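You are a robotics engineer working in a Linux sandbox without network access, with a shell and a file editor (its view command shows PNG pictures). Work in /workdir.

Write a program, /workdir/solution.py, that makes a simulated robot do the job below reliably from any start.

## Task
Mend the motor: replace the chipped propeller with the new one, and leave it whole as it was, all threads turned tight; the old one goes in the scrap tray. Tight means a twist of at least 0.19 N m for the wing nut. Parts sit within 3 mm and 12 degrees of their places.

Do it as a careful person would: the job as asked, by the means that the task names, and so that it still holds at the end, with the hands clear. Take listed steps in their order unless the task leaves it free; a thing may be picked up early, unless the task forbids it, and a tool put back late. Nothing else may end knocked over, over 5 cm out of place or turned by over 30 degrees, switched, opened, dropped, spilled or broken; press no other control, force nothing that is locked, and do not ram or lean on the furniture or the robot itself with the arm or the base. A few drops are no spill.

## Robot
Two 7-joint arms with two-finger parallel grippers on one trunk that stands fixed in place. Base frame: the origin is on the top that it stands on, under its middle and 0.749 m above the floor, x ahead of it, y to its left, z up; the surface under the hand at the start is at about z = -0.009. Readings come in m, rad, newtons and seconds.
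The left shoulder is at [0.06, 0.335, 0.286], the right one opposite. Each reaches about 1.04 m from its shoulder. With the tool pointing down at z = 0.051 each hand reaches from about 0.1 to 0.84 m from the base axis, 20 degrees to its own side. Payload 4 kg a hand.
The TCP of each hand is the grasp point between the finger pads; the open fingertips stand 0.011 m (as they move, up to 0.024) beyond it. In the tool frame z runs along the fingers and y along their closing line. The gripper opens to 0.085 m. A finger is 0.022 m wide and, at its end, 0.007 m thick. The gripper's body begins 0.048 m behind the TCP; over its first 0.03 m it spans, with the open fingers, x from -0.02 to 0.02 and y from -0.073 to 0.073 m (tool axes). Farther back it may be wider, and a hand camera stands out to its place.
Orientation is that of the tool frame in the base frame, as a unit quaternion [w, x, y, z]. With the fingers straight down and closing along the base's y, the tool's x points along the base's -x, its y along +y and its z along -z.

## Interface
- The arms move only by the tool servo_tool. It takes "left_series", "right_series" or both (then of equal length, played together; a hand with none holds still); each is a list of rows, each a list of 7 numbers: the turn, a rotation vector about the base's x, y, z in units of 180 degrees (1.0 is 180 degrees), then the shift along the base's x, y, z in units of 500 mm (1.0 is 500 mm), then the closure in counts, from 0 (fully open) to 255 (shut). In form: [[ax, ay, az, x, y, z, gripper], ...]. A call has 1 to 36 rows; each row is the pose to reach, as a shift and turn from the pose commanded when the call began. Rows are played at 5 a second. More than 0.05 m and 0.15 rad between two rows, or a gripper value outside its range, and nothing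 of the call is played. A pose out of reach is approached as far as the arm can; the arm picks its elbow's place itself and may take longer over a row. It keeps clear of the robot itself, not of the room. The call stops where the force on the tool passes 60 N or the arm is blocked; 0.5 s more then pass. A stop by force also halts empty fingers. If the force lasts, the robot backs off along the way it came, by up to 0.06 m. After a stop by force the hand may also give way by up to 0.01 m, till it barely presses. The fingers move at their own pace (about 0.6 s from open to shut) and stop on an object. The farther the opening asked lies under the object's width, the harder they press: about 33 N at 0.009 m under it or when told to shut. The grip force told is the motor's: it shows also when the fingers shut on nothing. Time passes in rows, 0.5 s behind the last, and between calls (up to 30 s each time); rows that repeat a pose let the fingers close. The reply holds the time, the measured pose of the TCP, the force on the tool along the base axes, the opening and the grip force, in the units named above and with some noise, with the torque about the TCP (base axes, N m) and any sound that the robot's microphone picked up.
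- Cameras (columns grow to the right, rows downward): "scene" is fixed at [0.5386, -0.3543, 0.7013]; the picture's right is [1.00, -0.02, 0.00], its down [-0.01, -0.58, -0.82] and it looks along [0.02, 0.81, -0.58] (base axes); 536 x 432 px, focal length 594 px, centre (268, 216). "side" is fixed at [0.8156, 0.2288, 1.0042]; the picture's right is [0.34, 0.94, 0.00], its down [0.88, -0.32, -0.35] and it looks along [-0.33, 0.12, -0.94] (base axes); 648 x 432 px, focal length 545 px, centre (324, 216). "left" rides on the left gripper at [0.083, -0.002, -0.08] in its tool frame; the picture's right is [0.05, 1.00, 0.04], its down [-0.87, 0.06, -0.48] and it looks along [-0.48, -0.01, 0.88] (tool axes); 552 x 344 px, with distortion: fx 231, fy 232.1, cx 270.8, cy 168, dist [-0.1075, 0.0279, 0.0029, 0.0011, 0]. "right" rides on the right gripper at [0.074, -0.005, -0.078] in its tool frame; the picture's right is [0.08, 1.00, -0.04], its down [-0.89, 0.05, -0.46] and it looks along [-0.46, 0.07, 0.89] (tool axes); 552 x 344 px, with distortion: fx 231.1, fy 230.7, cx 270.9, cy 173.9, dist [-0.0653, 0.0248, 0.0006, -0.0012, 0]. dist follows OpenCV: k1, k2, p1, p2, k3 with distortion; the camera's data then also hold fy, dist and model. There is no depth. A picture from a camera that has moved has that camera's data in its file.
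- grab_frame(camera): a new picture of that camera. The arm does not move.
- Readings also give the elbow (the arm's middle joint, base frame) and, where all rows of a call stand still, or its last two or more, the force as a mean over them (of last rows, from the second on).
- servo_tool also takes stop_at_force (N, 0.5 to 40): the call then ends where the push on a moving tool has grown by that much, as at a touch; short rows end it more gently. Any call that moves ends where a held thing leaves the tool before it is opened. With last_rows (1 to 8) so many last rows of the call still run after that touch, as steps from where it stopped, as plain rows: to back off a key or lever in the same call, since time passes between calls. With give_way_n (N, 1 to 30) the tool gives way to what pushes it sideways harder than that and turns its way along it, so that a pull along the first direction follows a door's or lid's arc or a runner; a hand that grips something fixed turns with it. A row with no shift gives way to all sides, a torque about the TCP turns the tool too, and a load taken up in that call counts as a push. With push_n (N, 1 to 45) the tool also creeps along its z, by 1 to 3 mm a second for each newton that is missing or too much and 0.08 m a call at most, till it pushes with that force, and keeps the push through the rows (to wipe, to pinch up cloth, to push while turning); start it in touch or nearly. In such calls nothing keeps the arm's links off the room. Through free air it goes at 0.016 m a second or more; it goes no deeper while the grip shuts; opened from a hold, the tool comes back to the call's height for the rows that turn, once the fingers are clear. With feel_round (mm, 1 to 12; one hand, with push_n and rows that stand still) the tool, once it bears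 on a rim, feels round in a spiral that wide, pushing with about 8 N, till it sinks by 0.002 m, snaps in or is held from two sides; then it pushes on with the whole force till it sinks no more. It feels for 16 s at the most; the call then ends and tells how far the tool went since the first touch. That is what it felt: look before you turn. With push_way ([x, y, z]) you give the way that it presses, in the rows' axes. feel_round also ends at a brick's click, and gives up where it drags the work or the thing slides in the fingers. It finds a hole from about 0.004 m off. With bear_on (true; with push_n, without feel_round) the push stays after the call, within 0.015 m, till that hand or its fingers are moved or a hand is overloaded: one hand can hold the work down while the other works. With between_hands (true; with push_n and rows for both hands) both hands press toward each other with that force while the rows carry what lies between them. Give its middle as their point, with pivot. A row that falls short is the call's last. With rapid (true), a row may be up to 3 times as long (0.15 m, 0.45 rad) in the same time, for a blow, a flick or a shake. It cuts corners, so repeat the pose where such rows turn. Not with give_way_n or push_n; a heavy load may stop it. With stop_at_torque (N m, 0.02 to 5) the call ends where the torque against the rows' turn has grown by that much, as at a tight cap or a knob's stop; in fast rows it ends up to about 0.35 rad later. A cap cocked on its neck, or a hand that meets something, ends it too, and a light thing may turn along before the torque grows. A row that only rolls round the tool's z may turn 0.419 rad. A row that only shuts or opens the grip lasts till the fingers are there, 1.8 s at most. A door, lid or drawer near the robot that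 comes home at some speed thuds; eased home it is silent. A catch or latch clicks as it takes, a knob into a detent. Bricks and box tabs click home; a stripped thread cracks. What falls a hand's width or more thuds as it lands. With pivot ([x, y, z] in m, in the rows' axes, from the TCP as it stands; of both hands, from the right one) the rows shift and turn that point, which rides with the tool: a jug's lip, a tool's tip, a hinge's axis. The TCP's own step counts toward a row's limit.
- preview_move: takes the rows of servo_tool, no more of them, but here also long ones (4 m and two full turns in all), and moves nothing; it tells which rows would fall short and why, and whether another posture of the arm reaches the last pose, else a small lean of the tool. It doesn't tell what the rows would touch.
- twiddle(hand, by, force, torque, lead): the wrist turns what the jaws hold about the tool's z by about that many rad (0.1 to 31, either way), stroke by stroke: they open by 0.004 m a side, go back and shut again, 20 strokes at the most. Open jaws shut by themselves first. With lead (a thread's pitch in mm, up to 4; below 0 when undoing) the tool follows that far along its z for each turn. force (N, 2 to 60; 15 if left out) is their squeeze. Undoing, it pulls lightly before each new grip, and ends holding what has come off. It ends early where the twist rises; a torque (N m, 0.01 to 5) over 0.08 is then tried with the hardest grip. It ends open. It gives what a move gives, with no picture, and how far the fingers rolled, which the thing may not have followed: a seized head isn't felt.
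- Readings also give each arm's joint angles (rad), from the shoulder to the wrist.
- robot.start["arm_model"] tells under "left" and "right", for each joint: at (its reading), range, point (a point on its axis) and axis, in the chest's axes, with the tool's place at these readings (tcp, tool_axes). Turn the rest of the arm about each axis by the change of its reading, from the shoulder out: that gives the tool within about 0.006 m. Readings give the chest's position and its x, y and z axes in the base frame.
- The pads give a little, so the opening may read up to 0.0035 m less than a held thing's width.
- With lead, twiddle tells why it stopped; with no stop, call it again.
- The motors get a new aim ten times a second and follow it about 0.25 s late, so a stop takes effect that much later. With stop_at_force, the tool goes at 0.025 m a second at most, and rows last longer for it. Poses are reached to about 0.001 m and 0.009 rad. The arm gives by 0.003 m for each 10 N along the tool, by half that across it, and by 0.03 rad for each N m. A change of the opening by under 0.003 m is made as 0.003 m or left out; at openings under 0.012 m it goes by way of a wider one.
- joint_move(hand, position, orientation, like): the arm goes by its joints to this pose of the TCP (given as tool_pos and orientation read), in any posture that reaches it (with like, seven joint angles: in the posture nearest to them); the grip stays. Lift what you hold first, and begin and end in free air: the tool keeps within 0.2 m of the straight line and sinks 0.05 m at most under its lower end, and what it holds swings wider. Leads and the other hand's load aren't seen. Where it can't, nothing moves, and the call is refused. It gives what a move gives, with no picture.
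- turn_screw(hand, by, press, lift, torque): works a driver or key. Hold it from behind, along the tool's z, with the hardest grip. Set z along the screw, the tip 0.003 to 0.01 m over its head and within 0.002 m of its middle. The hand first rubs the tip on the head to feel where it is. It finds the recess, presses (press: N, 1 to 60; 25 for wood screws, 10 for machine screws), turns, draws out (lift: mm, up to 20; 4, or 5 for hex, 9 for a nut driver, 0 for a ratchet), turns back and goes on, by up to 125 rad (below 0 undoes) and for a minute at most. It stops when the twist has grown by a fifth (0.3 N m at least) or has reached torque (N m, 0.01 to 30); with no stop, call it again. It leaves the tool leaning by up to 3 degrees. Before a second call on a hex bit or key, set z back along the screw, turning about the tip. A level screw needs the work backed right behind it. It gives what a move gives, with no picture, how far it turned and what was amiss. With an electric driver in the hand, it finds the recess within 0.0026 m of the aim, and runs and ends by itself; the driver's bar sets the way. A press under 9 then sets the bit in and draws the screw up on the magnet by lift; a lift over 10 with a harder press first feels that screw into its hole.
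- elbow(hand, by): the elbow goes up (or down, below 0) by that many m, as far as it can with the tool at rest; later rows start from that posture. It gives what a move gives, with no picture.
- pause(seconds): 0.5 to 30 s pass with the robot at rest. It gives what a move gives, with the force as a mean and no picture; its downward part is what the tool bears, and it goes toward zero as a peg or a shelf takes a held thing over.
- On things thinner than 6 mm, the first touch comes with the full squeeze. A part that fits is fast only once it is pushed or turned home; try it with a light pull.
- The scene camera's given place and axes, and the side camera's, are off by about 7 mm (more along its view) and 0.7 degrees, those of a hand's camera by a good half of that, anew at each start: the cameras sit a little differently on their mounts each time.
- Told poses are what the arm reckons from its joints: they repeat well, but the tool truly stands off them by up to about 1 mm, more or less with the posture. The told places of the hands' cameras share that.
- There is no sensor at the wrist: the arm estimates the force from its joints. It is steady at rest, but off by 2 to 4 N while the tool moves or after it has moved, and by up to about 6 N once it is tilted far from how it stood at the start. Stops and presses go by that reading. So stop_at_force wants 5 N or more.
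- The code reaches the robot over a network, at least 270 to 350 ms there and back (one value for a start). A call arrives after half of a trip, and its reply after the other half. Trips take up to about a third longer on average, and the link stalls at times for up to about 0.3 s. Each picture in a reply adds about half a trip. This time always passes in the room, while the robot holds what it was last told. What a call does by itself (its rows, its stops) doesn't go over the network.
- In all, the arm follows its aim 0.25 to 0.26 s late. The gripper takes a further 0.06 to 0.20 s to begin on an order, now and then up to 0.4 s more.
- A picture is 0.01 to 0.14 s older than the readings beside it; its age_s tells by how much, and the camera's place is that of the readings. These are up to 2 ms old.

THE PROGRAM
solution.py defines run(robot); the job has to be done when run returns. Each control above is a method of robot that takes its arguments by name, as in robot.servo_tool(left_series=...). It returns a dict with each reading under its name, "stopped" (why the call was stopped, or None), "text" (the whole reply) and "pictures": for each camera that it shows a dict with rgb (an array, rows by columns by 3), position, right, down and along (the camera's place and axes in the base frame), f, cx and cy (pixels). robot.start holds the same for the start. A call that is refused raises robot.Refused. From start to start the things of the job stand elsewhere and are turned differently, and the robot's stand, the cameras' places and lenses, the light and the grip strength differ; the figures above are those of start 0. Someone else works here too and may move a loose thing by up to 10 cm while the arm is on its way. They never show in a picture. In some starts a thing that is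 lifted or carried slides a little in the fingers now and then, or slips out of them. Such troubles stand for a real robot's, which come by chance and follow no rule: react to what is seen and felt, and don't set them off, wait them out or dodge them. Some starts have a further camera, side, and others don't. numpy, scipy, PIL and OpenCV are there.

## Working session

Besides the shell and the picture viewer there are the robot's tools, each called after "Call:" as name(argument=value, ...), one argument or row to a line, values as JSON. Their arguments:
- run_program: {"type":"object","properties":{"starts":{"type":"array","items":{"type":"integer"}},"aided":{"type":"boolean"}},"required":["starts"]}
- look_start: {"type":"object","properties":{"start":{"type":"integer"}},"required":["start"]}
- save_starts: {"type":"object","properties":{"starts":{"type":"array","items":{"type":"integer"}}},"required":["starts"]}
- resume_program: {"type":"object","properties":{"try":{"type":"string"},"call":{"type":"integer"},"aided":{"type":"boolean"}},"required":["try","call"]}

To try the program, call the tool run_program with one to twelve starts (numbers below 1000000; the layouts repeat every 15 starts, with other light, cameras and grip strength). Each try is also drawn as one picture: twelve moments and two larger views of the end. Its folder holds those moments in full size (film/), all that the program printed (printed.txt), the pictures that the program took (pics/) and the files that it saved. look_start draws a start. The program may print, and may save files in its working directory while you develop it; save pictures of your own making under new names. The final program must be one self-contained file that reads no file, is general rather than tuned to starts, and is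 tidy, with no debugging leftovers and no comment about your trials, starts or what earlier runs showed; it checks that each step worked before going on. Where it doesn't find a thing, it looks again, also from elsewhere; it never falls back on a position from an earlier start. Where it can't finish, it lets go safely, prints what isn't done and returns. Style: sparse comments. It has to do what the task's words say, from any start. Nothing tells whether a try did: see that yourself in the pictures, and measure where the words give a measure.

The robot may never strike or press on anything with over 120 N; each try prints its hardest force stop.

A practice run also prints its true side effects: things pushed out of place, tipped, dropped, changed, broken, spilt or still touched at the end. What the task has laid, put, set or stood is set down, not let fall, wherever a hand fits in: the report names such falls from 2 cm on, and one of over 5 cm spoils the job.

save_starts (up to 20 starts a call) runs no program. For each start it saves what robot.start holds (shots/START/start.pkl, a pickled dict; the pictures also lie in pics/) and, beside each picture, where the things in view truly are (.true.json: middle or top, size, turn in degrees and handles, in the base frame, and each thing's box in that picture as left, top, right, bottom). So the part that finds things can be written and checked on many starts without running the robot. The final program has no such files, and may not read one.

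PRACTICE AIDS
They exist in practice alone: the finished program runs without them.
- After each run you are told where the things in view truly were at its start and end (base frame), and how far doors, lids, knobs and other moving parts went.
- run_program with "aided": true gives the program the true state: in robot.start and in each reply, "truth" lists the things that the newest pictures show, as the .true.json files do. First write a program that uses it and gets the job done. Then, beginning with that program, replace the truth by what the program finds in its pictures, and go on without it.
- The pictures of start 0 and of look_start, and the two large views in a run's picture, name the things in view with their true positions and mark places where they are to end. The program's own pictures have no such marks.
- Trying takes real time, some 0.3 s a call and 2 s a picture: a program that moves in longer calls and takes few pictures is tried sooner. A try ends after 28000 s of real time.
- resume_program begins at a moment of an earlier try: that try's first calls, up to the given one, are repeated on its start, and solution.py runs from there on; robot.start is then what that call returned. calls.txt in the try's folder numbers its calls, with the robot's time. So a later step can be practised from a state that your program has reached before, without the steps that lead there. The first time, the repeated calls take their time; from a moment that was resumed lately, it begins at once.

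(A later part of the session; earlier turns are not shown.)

```bash
cd /workdir; cat dev/p0_head.py dev/p1a_view.py dev/dbg.py
```

```text
"""Replace the chipped propeller: nut and washer off, propellers changed, washer and nut back on."""
from collections import namedtuple
from contextlib import suppress

import cv2
import numpy as np
from scipy import ndimage
from scipy.optimize import least_squares
from scipy.spatial.transform import Rotation

PI = np.pi
UP = np.array([0.0, 0.0, 1.0])
DOWN = np.diag([-1.0, 1.0, -1.0])


class Failed(Exception):
    """A step that cannot be finished."""


class Lost(Exception):
    """A part is not in the fingers, or not where it was taken to be."""


def turn(vector):
    return Rotation.from_rotvec(vector).as_matrix()


def turn_vector(matrix):
    return Rotation.from_matrix(matrix).as_rotvec()


def rz(angle):
    return turn([0, 0, angle])


def wrap(angle, period=2 * PI):
    return (angle + period / 2) % period - period / 2


def at(xy, z):
    return np.array([xy[0], xy[1], z], float)


def heading(angle):
    return np.array([np.cos(angle), np.sin(angle), 0.0])


def bearing(vector):
    return np.arctan2(vector[1], vector[0])


def span(a, b):
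    return np.hypot(a[0] - b[0], a[1] - b[1])


def swing(a, b):
    """The shortest turn that takes the unit vector a to b."""
    axis = np.cross(a, b)
    size = np.linalg.norm(axis)
    return turn(axis / max(size, 1e-12) * np.arctan2(size, np.dot(a, b)))


def split(R):
    """A tool orientation as a yaw and the lean that remains."""
    yaw = bearing((swing(R[:, 2], -UP) @ R @ DOWN)[:, 0])
    return yaw, turn_vector(rz(-yaw) @ R @ DOWN)


def tool(yaw, lean=0.0):
    """Fingers down, leaning about their closing line; the wrist moves toward heading(yaw)."""
    return rz(yaw) @ turn([0, lean, 0]) @ DOWN


class View:
    """A picture with its camera; fix is the shift and turn of the camera on its mount."""

    def __init__(self, picture, fix=np.zeros(6), fingers=()):
        self.rgb = cv2.GaussianBlur(picture["rgb"].astype(np.float32), (0, 0), 0.6)
        self.size = np.array(self.rgb.shape[1::-1])
        self.focal = np.array([picture["f"], picture.get("fy", picture["f"])])
        self.centre = np.array([picture["cx"], picture["cy"]]) - 0.5
        self.dist = np.array(picture.get("dist", np.zeros(5)), float)
        axes = np.column_stack([picture["right"], picture["down"], picture["along"]])
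        self.told = np.array(picture["position"], float), Rotation.from_matrix(axes).as_matrix()
        self.fingers = fingers
        self.correct(fix)

    def correct(self, fix):
        self.eye = self.told[0] + self.told[1] @ fix[:3]
        self.axes = self.told[1] @ turn(fix[3:])

    def project(self, points):
        local = (np.asarray(points) - self.eye) @ self.axes
        x, y = np.moveaxis(local[..., :2] / np.maximum(local[..., 2:], 1e-3), -1, 0)
        k1, k2, p1, p2, k3 = self.dist
        r2 = np.minimum(x * x + y * y, 3.5)
        radial = 1 + r2 * (k1 + r2 * (k2 + r2 * k3))
        near = r2 < 3.5
        u = x * radial + near * (2 * p1 * x * y + p2 * (r2 + 2 * x * x))
        v = y * radial + near * (2 * p2 * x * y + p1 * (r2 + 2 * y * y))
        return np.stack([u, v], -1) * self.focal + self.centre

    def ray(self, pixel):
        flat = ((np.asarray(pixel, float) - self.centre) / self.focal).reshape(1, 1, 2)
        flat = cv2.undistortPointsIter(flat, np.eye(3), self.dist, None, None, (cv2.TERM_CRITERIA_COUNT, 30, 0))
        ray = self.axes @ np.append(flat.ravel(), 1.0)
        return ray / np.linalg.norm(ray)

    def on_level(self, pixel, z):
        ray = self.ray(pixel)
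        return self.eye + ray * (z - self.eye[2]) / min(ray[2], -1e-3)

    def sample(self, pixels, image=None):
        image = self.rgb if image is None else image
        grid = np.clip(pixels, -9, 9999).astype(np.float32).reshape(len(pixels), -1, 2)
        values = cv2.remap(image, grid, None, cv2.INTER_LINEAR, borderMode=cv2.BORDER_REPLICATE)
        return values.reshape(pixels.shape[:-1] + image.shape[2:])

    def clear(self):
        """The pixels that the hand's own fingers do not cover."""
        mask = np.zeros(self.rgb.shape[:2], np.float32)
        mask[3:-3, 3:-3] = 1
        for corners in self.fingers:
            pixels = np.clip(self.project(corners), -3000, 3000)
            cv2.fillConvexPoly(mask, cv2.convexHull(np.round(pixels).astype(np.int32)), 0)
        return mask

    def sees(self, pixels):
        return self.sample(pixels, self.clear()) > 0.99

    def plan(self, centre, half, cell):
        """The picture redrawn on a level grid (rows along x), with where it is valid and the grid."""
        steps = np.arange(-round(half / cell), round(half / cell) + 1) * cell
        grid = centre + np.stack(np.broadcast_arrays(steps[:, None], steps[None, :], 0.0), -1)
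        pixels = self.project(grid)
        return self.sample(pixels), self.sees(pixels), grid


def redness(rgb):
    return np.log((rgb[..., 0] + 12) / (np.maximum(rgb[..., 1], 0.8 * rgb[..., 2]) + 12))


def ring(radius, z, count=40):
    angles = np.arange(count) * 2 * PI / count
    return np.column_stack([radius * np.cos(angles), radius * np.sin(angles), np.full(count, z)])


def box(xs, ys, zs):
    return np.array([[x, y, z] for x in xs for y in ys for z in zs], float)


def bevelled(xs, ys, zs, bevel):
    inner = [(low + bevel, high - bevel) for low, high in (xs, ys, zs)]
    return np.vstack([box(xs, inner[1], inner[2]), box(inner[0], ys, inner[2]), box(inner[0], inner[1], zs)])


class Shape:
    """A part as convex pieces and as rims (points, facing) seen from one side, about its middle."""

    def __init__(self, pieces, rims=(), tint=None):
        self.points = np.vstack([*pieces, *(points for points, _ in rims)])
        self.height = np.ptp(self.points[:, 2])
        self.points[:, 2] -= self.height / 2
        groups = np.split(np.arange(len(self.points)),
                          np.cumsum([len(p) for p in pieces] + [len(p) for p, _ in rims])[:-1])
        self.pieces = groups[:len(pieces)]
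        self.rims = list(zip(groups[len(pieces):], (facing for _, facing in rims)))
        self.tint = tint

    def hulls(self, view, p, R):
        pixels = view.project(p + self.points @ R.T)
        return pixels, [piece[cv2.convexHull(pixels[piece].astype(np.float32), returnPoints=False).ravel()]
                        for piece in self.pieces]

    def outline(self, view, p, R, spacing=1.5):
        """Points on the visible edges, their normals in the picture, and which of them bound the part."""
        pixels, hulls = self.hulls(view, p, R)
        toward = (view.eye - p) @ R[:, 2] / np.linalg.norm(view.eye - p)
        loops = hulls + [rim for rim, facing in self.rims if facing * toward > 0.3]
        sides = [pixels[np.roll(loop, -1)] - pixels[loop] for loop in loops]
        normals = [side[:, ::-1] * [1, -1] / (np.linalg.norm(side, axis=1)[:, None] + 1e-9) for side in sides]
        samples = []
        for k, loop in enumerate(loops):
            along = np.append(0, np.cumsum(np.linalg.norm(sides[k], axis=1)))
            count = int(np.clip(along[-1] / spacing, 12, 150))
            place = np.interp((np.arange(count) + 0.5) / count * along[-1], along, np.arange(len(along)))
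            edge = np.minimum(place.astype(int), len(loop) - 1)
            part = (place - edge)[:, None]
            spot = pixels[loop[edge]] + part * sides[k][edge]
            points = (1 - part) * self.points[loop[edge]] + part * self.points[np.roll(loop, -1)[edge]]
            keep = np.ones(count, bool)
            for other in range(len(hulls)) if k < len(hulls) else ():
                if other != k:
                    beyond = spot @ normals[other].T - np.sum(pixels[hulls[other]] * normals[other], 1)
                    keep &= beyond.max(1) > 1.0
            samples.append((points[keep], normals[k][edge][keep], np.full(keep.sum(), k < len(hulls))))
        return [np.concatenate(column) for column in zip(*samples)]


class Edges:
    """The picture's edges that lie within reach pixels of a shape's outline."""

    def __init__(self, view, shape, p, R, reach):
        points, normals, outer = shape.outline(view, p, R)
        pixels = view.project(p + points @ R.T)
        offsets = np.arange(-reach - 1, reach + 1.01, 0.5)
        colours = view.sample(pixels[:, None] + offsets[:, None] * normals[:, None])
        slope = np.linalg.norm(colours[:, 2:] - colours[:, :-2], axis=2)
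        if shape.tint:
            tint = shape.tint(colours)
            fall = ndimage.maximum_filter1d(tint[:, :-2] - tint[:, 2:], 5, axis=1)
            slope *= np.where(outer[:, None], np.clip(fall / 0.06, 0.02, 1), 1)
        offsets = offsets[2:-2]
        before, here, after = slope[:, :-2], slope[:, 1:-1], slope[:, 2:]
        peaks = here * ((here >= before) & (here > after))
        best = np.argmax(np.sqrt(peaks) * np.exp(-0.5 * (offsets / reach) ** 2), axis=1)
        pick = np.arange(len(best)), best
        shift = 0.25 * (after - before)[pick] / np.maximum((2 * here - before - after)[pick], 1e-6)
        contrast = peaks[pick] / (0.08 * colours.mean((1, 2)) + 3)
        self.view, self.points, self.normals, self.outer = view, points, normals, outer
        self.seen = view.sees(pixels)
        self.pixels = pixels + (offsets[best] + np.clip(shift, -0.3, 0.3))[:, None] * normals
        self.weight = self.seen * contrast ** 2 / (1 + contrast ** 2)

    def gaps(self, p, R):
        return np.sum((self.view.project(p + self.points @ R.T) - self.pixels) * self.normals, 1)

    def errors(self, p, R, scale):
        gaps = self.gaps(p, R)
        return gaps * np.sqrt(self.weight / (1 + (gaps / scale) ** 2))

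    def score(self, p, R):
        """The share of the outline in view that lies on a clear edge."""
        return np.sum(self.weight * np.exp(-0.5 * (self.gaps(p, R) / 0.7) ** 2)) / max(
            self.seen.sum(), 0.5 * len(self.seen))


def tip_length(width):
    """How far the fingertips stand beyond the TCP at an opening."""
    return np.sqrt(0.0571 ** 2 - (width / 2 - 0.0058) ** 2) - 0.0332


def finger_boxes(p, R, width):
    half, tip = width / 2, tip_length(width)
    boxes = [box((-0.022, 0.022), (-0.08, 0.08), (-0.075, -0.045))]
    for side in (-1, 1):
        boxes.append(box((-0.0125, 0.0125), (side * (half - 0.001), side * (half + 0.009)), (-0.03, tip + 0.0015)))
        boxes.append(np.vstack([box((-0.015, 0.015), (side * (half + 0.004), side * (half + 0.018)), (tip - 0.015,)),
                                box((-0.022, 0.022), (side * (half - 0.002), side * (half + 0.035)), (tip - 0.04,)),
                                box((-0.022, 0.022), (0, side * 0.08), (-0.06,))]))
    return [p + corners @ R.T for corners in boxes]


import pickle
np.set_printoptions(suppress=True,linewidth=250)
_log=open('log.txt','w'); _shots=[]; _truth={}
def log(*a): print(*a,file=_log,flush=True)
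def show(a,tag):
    y,l=split(a.R)
    log('  ',tag,'t=%.1f'%a.reply['time'],'p',a.p,'err',((a.p-a.aim[0])*1000).round(1),'yaw %.1f roll %.2f'%(np.degrees(y),a.roll_now()),'lean',np.degrees(l[:2]).round(1),'F',a.read('force'),'Mz',a.read('moment')[2],'open',a.opening,str(a.reply['stopped'] or '')[:130],
      [l[:200] for l in a.reply['text'].split('\n') if not l.startswith(('left_','right_','chest','time','left joints','right joints','stopped'))] or '')
def shot(job,g):
    a=job.arm
    _truth.clear(); _truth.update({t['name']:t for t in g.get('truth') or []})
    _shots.append(dict(side=a.side,p=a.p,R=a.R,opening=a.opening,fix=job.fix,truth=g.get('truth'),bench=getattr(job,'bench',None),shaft=getattr(job,'shaft',None),time=a.reply['time']))
    pickle.dump(_shots,open('meta.pkl','wb'))
def saw(tag,name,f):
    if f is None: return log(tag,name,'#%d'%(len(_shots)-1),'None')
    t=_truth.get({'washer':'zinc anode washer'}.get(name,name))
    e='' if not t else 'ERR %s yaw %.1f tilt %s'%(((f.p-(t.get('centre') or t['top']))*1e3).round(1),np.degrees(wrap(yaw_of(f)-np.radians(t['yaw'] or 0),PI)),t.get('tilt'))
    log(tag,name,'#%d'%(len(_shots)-1),f.p.round(4),'yaw %.1f tilt %.1f score %.2f'%(np.degrees(yaw_of(f)),np.degrees(np.arccos(np.clip(f.R[2,2],-1,1))),f.score),e)


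def keep(job,tag):
    def plain(v):
        if isinstance(v,Pose): return ('Pose',tuple(v))
        if isinstance(v,(Part,Arm)): return ('ref',getattr(v,'name',None) or v.side)
        return v
    d=dict(job={k:plain(v) for k,v in job.__dict__.items() if k not in('robot','arms','nut','washer','old','new','parts')},
           parts={k:plain(getattr(job,k).pose) for k in('nut','washer','old','new')},arms=[(a.aim,a.width) for a in job.arms],model=job.robot.start['arm_model'],time=job.arm.reply['time'])
    pickle.dump(d,open('state_%s.pkl'%tag.replace(' ','_'),'wb')); log('STATE',tag,'t=%.1f'%job.arm.reply['time'])
def restore(robot,path):
    d=pickle.load(open(path,'rb')); robot.start['arm_model']=d['model']; job=Job(robot)
    refs={getattr(v,'name',None) or v.side:v for v in [job.nut,job.washer,job.old,job.new,*job.arms]}
    def back(v):
        if isinstance(v,tuple) and isinstance(v[0],str): return Pose(*v[1]) if v[0]=='Pose' else refs[v[1]]
        return v
    for k,v in d['job'].items(): setattr(job,k,back(v))
    for k,v in d['parts'].items(): getattr(job,k).pose=back(v)
    job.helper=[a for a in job.arms if a is not job.arm][0]
    for a,(aim,w) in zip(job.arms,d['arms']): a.aim,a.width=aim,w
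    return job
```

```bash
cd /workdir; cat dev/p1b_find.py dev/p2_arm.py
```

```text
def millimetres(*pieces):
    return [np.vstack(piece) / 1000 for piece in pieces]


WING = bevelled((9.3, 21.8), (-2.9, 2.9), (3.3, 21), 1.25)
BOSS = [ring(10.4, 0), ring(10.8, 0.4), ring(10.8, 14.7), ring(10.4, 15.1)]
BLADE = np.array([(22, -10.1, 9.5), (49.6, -20.9, 10.8), (75.2, -23.4, 13.3), (90.5, -19.4, 14.7),
                  (98.6, -10.6, 17.5), (97.5, -4.6, 17.8), (89.7, 6, 19.5), (76.1, 14.8, 20.9),
                  (59.8, 18, 22.5), (46.3, 18.3, 23.1), (22.2, 10.9, 24.2)])
HUB = [ring(26, 0), ring(26, 25.3), ring(21, 34)]
SLOT = box((-0.025, 0.025), (-0.0025, 0.0025), (0,))[[0, 1, 3, 2]]
OPPOSITE = [-1, -1, 1]
NUT = Shape(millimetres(BOSS, WING, WING * OPPOSITE), [(ring(0.0052, 0.0151), 1), (ring(0.0052, 0), -1)], redness)
PROPELLER = Shape(millimetres(HUB, BLADE, BLADE * OPPOSITE),
                  [(ring(0.0051, 0.034), 1), (ring(0.021, 0.034), 1), (ring(0.0255, 0), -1), (SLOT, -1)])
WASHER = Shape(millimetres([ring(13, 0), ring(14, 1), ring(14, 8), ring(13, 9)]),
               [(ring(0.0052, 0.009), 1), (ring(0.0139, 0.008), 1), (ring(0.0052, 0), -1), (ring(0.0139, 0.001), -1)])
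TRAY = Shape([np.vstack([box((-0.065, 0.065), (-0.125, 0.125), (0.019, 0.022)),
                         box((-0.062, 0.062), (-0.122, 0.122), (0,))])])

# Heights over the bench of the propeller's seat, the washer's, the nut's and the shaft's end.
PROPELLER_SEAT, WASHER_SEAT, NUT_SEAT, SHAFT_END = 0.070, 0.104, 0.113, 0.125
PITCH = 0.0015

Pose = namedtuple("Pose", "p R score", defaults=[0.0])
LEVEL = np.array([0.01, 0.01, 1e-5, 1e-5, 1e-5, 0.2])
ON_SHAFT = np.array([0.0003, 0.0003, 0.004, 1e-5, 1e-5, 0.2])
SLID = np.array([0.00015, 0.00015, 0.004, 1e-5, 1e-5, 0.2])
IN_HAND = np.array([0.003, 0.0005, 0.002, 0.01, 0.1, 0.1])
LOOSE = np.array([0.01, 0.01, 0.005, 0.2, 0.2, 0.2])


def turns_of(count, tips=(0,)):
    """Turns spread over half a circle, each after each tipping about x."""
    return [rz(k * PI / count) @ turn([tip, 0, 0]) for tip in tips for k in range(count)]


def tilt_of(pose):
    return np.arccos(np.clip(pose.R[2, 2], -1, 1))


def yaw_of(pose):
    return bearing(pose.R[:, 0])


def fit(shape, views, guess, slack, reaches=(6, 4, 2.5, 2), frame=np.eye(3)):
    """Lay a shape's outline on the pictures' edges; slack is the doubt in its shift and turn along frame."""
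    def pose(x):
        x = x * slack
        return guess.p + frame @ x[:3], turn(frame @ x[3:]) @ guess.R

    def errors(x):
        p, R = pose(x)
        return np.concatenate([e.errors(p, R, reach / 2) for e in edges] + [x])

    x = np.zeros(6)
    for reach in reaches:
        edges = [Edges(view, shape, *pose(x), reach) for view in views]
        x = least_squares(errors, x, max_nfev=4).x
    return Pose(*pose(x), np.mean([e.score(*pose(x)) for e in edges]))


def best_fit(shape, views, guesses, slack, frame=np.eye(3)):
    rough = sorted((fit(shape, views, guess, slack, (6, 3), frame) for guess in guesses), key=lambda f: -f.score)
    fine = [fit(shape, views, guess, slack, (4, 2.5, 2, 2), frame) for guess in rough[:3]]
    return max(fine, key=lambda f: f.score, default=Pose(np.zeros(3), np.eye(3)))


def red_spots(view, z):
    """Red patches of about the nut's size, as (pixel, point on the level z)."""
    red, spots = redness(view.rgb) * view.clear(), []
    for level in (0.45, 0.6, 0.8):
        mask = cv2.morphologyEx((red > level).astype(np.uint8), cv2.MORPH_CLOSE, np.ones((3, 3), np.uint8))
        count, labels, stats, centres = cv2.connectedComponentsWithStats(mask)
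        for k in np.flatnonzero(stats[1:, cv2.CC_STAT_AREA] > 12) + 1:
            p = view.on_level(centres[k], z)
            depth = (p - view.eye) @ view.axes[:, 2]
            area = stats[k, cv2.CC_STAT_AREA] * depth ** 3 / np.linalg.norm(p - view.eye) / np.prod(view.focal)
            if 1.2e-4 < area < 1.5e-3 and all(span(p, other) > 0.025 for _, other in spots):
                if np.percentile(red[labels == k], 75) > level + 0.1:
                    spots.append((centres[k], p))
    return spots


def motor_places(views):
    """Where a red patch stands on something dark, the likeliest first."""
    z = NUT_SEAT + 0.005
    body = np.vstack([ring(0.022, -0.04, 12), ring(0.03, -0.07, 12)])
    spots = []
    for k, view in enumerate(views):
        bright = np.percentile(view.rgb.max(2), 75)
        for _, p in red_spots(view, z):
            colours = view.sample(view.project(p + body))
            dark = np.mean((colours.max(1) < 0.7 * bright) & (redness(colours) < 0.3))
            if dark > 0.4 and np.hypot(*p[:2]) < 1.2:
                spots.append((k, p, dark))
    places = []
    for _, p, _ in spots:
        near = {k: (q, dark) for k, q, dark in spots if span(p, q) < 0.04}
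        places.append((sum(dark ** 2 for _, dark in near.values()), np.mean([q for q, _ in near.values()], 0)))
    places = [p for _, p in sorted(places, key=lambda place: -place[0])]
    return [p for k, p in enumerate(places) if all(span(p, q) > 0.04 for q in places[:k])]


def motor_in(view, near):
    """The poses of the nut and of the propeller under it, if the picture shows them close to a point."""
    for _, p in sorted(red_spots(view, near[2]), key=lambda spot: span(spot[1], near)):
        if span(p, near) < 0.06:
            nut = best_fit(NUT, [view], [Pose(p, R) for R in turns_of(6)], LEVEL)
            under = nut.p - 0.0375 * UP
            propeller = best_fit(PROPELLER, [view], [Pose(under, R) for R in turns_of(20)], ON_SHAFT)
            if nut.score > 0.35 and propeller.score > 0.25:
                return nut, propeller
    return None


def calibrate(views, nut, z_doubt, fix=None):
    """The hand camera's error on its mount and the nut's pose, from pictures of the nut from all round."""
    doubt = np.array([0.02, 0.02, z_doubt, 0.3, 0.004, 0.004, 0.006, 0.007, 0.007, 0.007])
    first = np.r_[nut.p, yaw_of(nut), np.zeros(6)]

    def apply(x):
        values = first + x * doubt
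        for view in views:
            view.correct(values[4:])
        return values[:3], rz(values[3])

    def spot_errors(x):
        p, _ = apply(x)
        return np.concatenate([view.project(p) - pixel for view, pixel in spots] + [x])

    def edge_errors(x):
        p, R = apply(x)
        return np.concatenate([e.errors(p, R, reach / 2) for e in edges] + [x])

    if fix is None:
        spots = [(view, pixel) for view in views for pixel, p in red_spots(view, nut.p[2]) if span(p, nut.p) < 0.04]
        x = least_squares(spot_errors, np.zeros(10), loss="soft_l1", f_scale=2).x
    else:
        x = np.r_[np.zeros(4), fix] / doubt
    for reach in (6, 4, 3, 2, 2):
        p, R = apply(x)
        edges = [Edges(view, NUT, p, R, reach) for view in views]
        x = least_squares(edge_errors, x, max_nfev=8).x
    p, R = apply(x)
    return (x * doubt)[4:], Pose(p, R, np.mean([e.score(p, R) for e in edges]))


def outline_peaks(shape, view, centre, half, cell, turns, count=4):
    """Places on a level where the picture's edges run like the shape's outline in one of the given turns."""
    image, valid, grid = view.plan(centre, half, cell)
    image = cv2.GaussianBlur(image, (0, 0), 1.2)
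    gx, gy = np.gradient(image, axis=(0, 1))
    total = np.sum(gx * gx + gy * gy, 2) + (0.03 * image.mean(2) + 1) ** 2
    field = np.dstack([np.sum(gx * gx - gy * gy, 2), np.sum(2 * gx * gy, 2)]) * (valid / total)[..., None]
    radius = int(np.linalg.norm(shape.points, axis=1).max() / cell) + 3
    field = np.pad(field, ((radius, radius), (radius, radius), (0, 0))).astype(np.float32)
    above = View({"rgb": np.zeros((1, 1, 3)), "position": 50 * UP, "right": [0, 1, 0], "down": [1, 0, 0],
                  "along": -UP, "f": 50 / cell, "cx": radius + 0.5, "cy": radius + 0.5})
    scores = []
    for R in turns:
        points, normals, _ = shape.outline(above, np.zeros(3), R, 1.0)
        columns, rows = np.round(above.project(points @ R.T)).astype(int).T
        ny, nx = normals.T
        pattern = np.zeros((2 * radius + 1, 2 * radius + 1, 2), np.float32)
        np.add.at(pattern, (rows, columns), np.column_stack([nx * nx - ny * ny, 2 * nx * ny]) / len(points))
        scores.append(cv2.matchTemplate(field, pattern, cv2.TM_CCORR))
    score, which = np.max(scores, 0), np.argmax(scores, 0)
    peaks = np.argwhere((score == ndimage.maximum_filter(score, radius // 2 | 1)) & (score > 0.12))
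    peaks = sorted(map(tuple, peaks), key=lambda peak: -score[peak])[:count]
    return [Pose(grid[peak], turns[which[peak]], score[peak]) for peak in peaks]


def sightings(shape, view, z):
    """Rough poses in which a picture may show a part whose middle is at about the height z."""
    centre, half = at(view.eye, z), 1.15 * (view.eye[2] - z)
    if shape is NUT:
        turns = turns_of(6, [0, PI / 2, -PI / 2, 2.5, -2.5])
        return [Pose(p, R) for _, p in red_spots(view, z) for R in turns]
    if shape is WASHER:
        return (outline_peaks(shape, view, centre, half, 0.0015, [np.eye(3)], 6)
                + outline_peaks(shape, view, centre, half, 0.0015, turns_of(8, [PI / 2]), 3))
    return [Pose(peak.p, peak.R @ over) for over in turns_of(1, [0, PI])
            for peak in outline_peaks(shape, view, centre, half, 0.003, turns_of(24, [0, PI]), 3)]


def footprint(grid, pose, half_x, half_y):
    local = (grid - pose.p) @ rz(yaw_of(pose))
    return (np.abs(local[..., 0]) < half_x) & (np.abs(local[..., 1]) < half_y)


def bare_bench(image, sample):
    """The cells of a plan that are smooth and coloured like most of the sample's cells."""
    logs = np.log(cv2.GaussianBlur(image, (0, 0), 0.8) + 12)
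    slope = np.linalg.norm(np.concatenate(np.gradient(logs, axis=(0, 1)), 2), axis=2)
    usual = np.median(logs[sample], 0)
    light = np.mean(logs - usual, 2)
    hue = np.linalg.norm(logs - usual - light[..., None], axis=2)
    return (hue < 0.08 + 0.35 * np.std(usual)) & (np.abs(light) < 0.5) & (slope < 0.12)


class Arm:
    """One arm, moved in absolute poses."""

    def __init__(self, robot, side):
        self.robot, self.side, self.reply = robot, side, robot.start
        model = robot.start["arm_model"][side]
        joints = np.array(model["point"])
        self.shoulder = at(joints[0], joints[1][2]) + robot.start["chest position"]
        upper, fore = np.linalg.norm(joints[3] - joints[1]), np.linalg.norm(joints[5] - joints[3])
        self.hand = np.linalg.norm(model["tcp"] - joints[5])
        self.nearest = np.sqrt(upper ** 2 + fore ** 2 + 2 * upper * fore * np.cos(model["range"][3][1]))
        self.farthest = upper + fore - 0.01
        self.aim = self.p, self.R
        self.width = self.opening

    def read(self, name):
        return np.array(self.reply[f"{self.side}_{name}"], float)

    @property
    def p(self):
        return self.read("tool_pos")

    @property
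    def R(self):
        return Rotation.from_quat(np.roll(self.read("orientation"), -1)).as_matrix()

    @property
    def opening(self):
        return float(self.read("opening"))

    def room(self, p, R):
        """How far a pose lies inside the arm's reach."""
        stretch = np.linalg.norm(p - self.hand * R[:, 2] - self.shoulder)
        return min(stretch - self.nearest, self.farthest - stretch)

    def slant(self, p):
        """The least tipping of an upright hand that brings p within reach."""
        axis = np.cross(UP, heading(bearing(p - self.shoulder)))
        tips = [turn(angle * axis) for angle in np.arange(0, 0.12, 0.005)]
        return next((tip for tip in tips if self.room(p, tip @ DOWN) > 0.004), tips[0])

    def mid_yaw(self, p):
        """The yaw at which the last joint is in the middle of its range."""
        return bearing(p - self.shoulder) + PI

    def roll(self, p, yaw):
        return wrap(yaw - self.mid_yaw(p))

    @property
    def last_joint(self):
        return self.read("joint angles")[6] * (-1 if self.side == "left" else 1)

    def roll_now(self):
        return self.last_joint + wrap(self.roll(self.aim[0], split(self.aim[1])[0]) - self.last_joint)

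    def play(self, poses, **options):
        """Play (position, orientation[, opening]) rows; returns why they were stopped."""
        for first in range(0, len(poses), 36):
            rows, (p0, R0) = [], self.aim
            for p, R, *width in poses[first:first + 36]:
                self.width = width[0] if width else self.width
                closure = np.clip(round(255 * (1 - self.width / 0.085)), 0, 255)
                rows.append([float(v) for v in (*turn_vector(R @ R0.T) / PI, *(p - p0) / 0.5, closure)])
            self.reply = self.robot.servo_tool(**{f"{self.side}_series": rows}, **options)
            stopped = self.reply["stopped"] or "out of reach" * ("out of reach" in self.reply["text"])
            if "row's line" in stopped:
                way = (p - p0) / np.linalg.norm(p - p0)
                self.aim = p0 + way * np.dot(self.p - p0, way), R if np.allclose(R, R0, atol=0.005) else self.R
            elif stopped or "push_n" in options:
                self.aim = self.p, self.R
            else:
                self.aim = p, R
            if stopped:
                return stopped
        return None

    def move(self, p, R=None, width=None, speed=0.2, rest=1, **options):
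        """Go straight to a pose, rolling the way that the last joint allows."""
        p0, R0 = self.aim
        R = R0 if R is None else R
        (yaw0, lean0), (yaw1, lean1) = split(R0), split(R)
        roll = self.roll_now() - wrap(self.mid_yaw(p) - self.mid_yaw(p0))
        yaw = wrap(yaw1 - yaw0)
        if abs(roll + yaw) > PI + 0.2:
            yaw = wrap(roll + yaw) - roll
        angle = abs(yaw) + np.linalg.norm(lean1 - lean0)
        count = int(np.ceil(max(np.linalg.norm(p - p0) / (0.2 * speed), angle / 0.14, 1)))
        parts = list(np.arange(1, count + 1) / count)
        if speed > 0.05:
            parts = [0.3 / count] + parts[:-1] + [1 - 0.3 / count, 1.0]
        self.width = self.width if width is None else width
        return self.play([(p0 + s * (p - p0), rz(yaw0 + s * yaw) @ turn(lean0 + s * (lean1 - lean0)) @ DOWN)
                          for s in parts + [1.0] * rest], **options)

    def spin(self, p, R):
        """Roll briskly about the tool's own axis into a pose close by."""
        roll = self.roll_now()
        angle = self.roll(p, split(R)[0]) - roll
        count = int(np.ceil(abs(angle) / 0.38))
        self.play([(p, R @ rz(angle * left)) for left in np.linspace(1, 0, count + 1)] + [(p, R)])

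    def settle(self, p, R, within=0.0005):
        """Go to a pose close by, and take up what the commanded pose has drifted."""
        for _ in range(3):
            if np.linalg.norm(p - self.p) < within and np.linalg.norm(turn_vector(R @ self.R.T)) < 0.04:
                break
            self.aim = 0.2 * self.aim[0] + 0.8 * self.p, self.aim[1]
            self.move(p, R, speed=0.025)

    def step_aside(self):
        aside = at(self.shoulder + [0.3, 0, 0], 0.42)
        self.move(at(self.p, 0.42))
        self.move(aside, tool(self.mid_yaw(aside)))

    def jaws(self, width):
        self.play([(*self.aim, width)])
```

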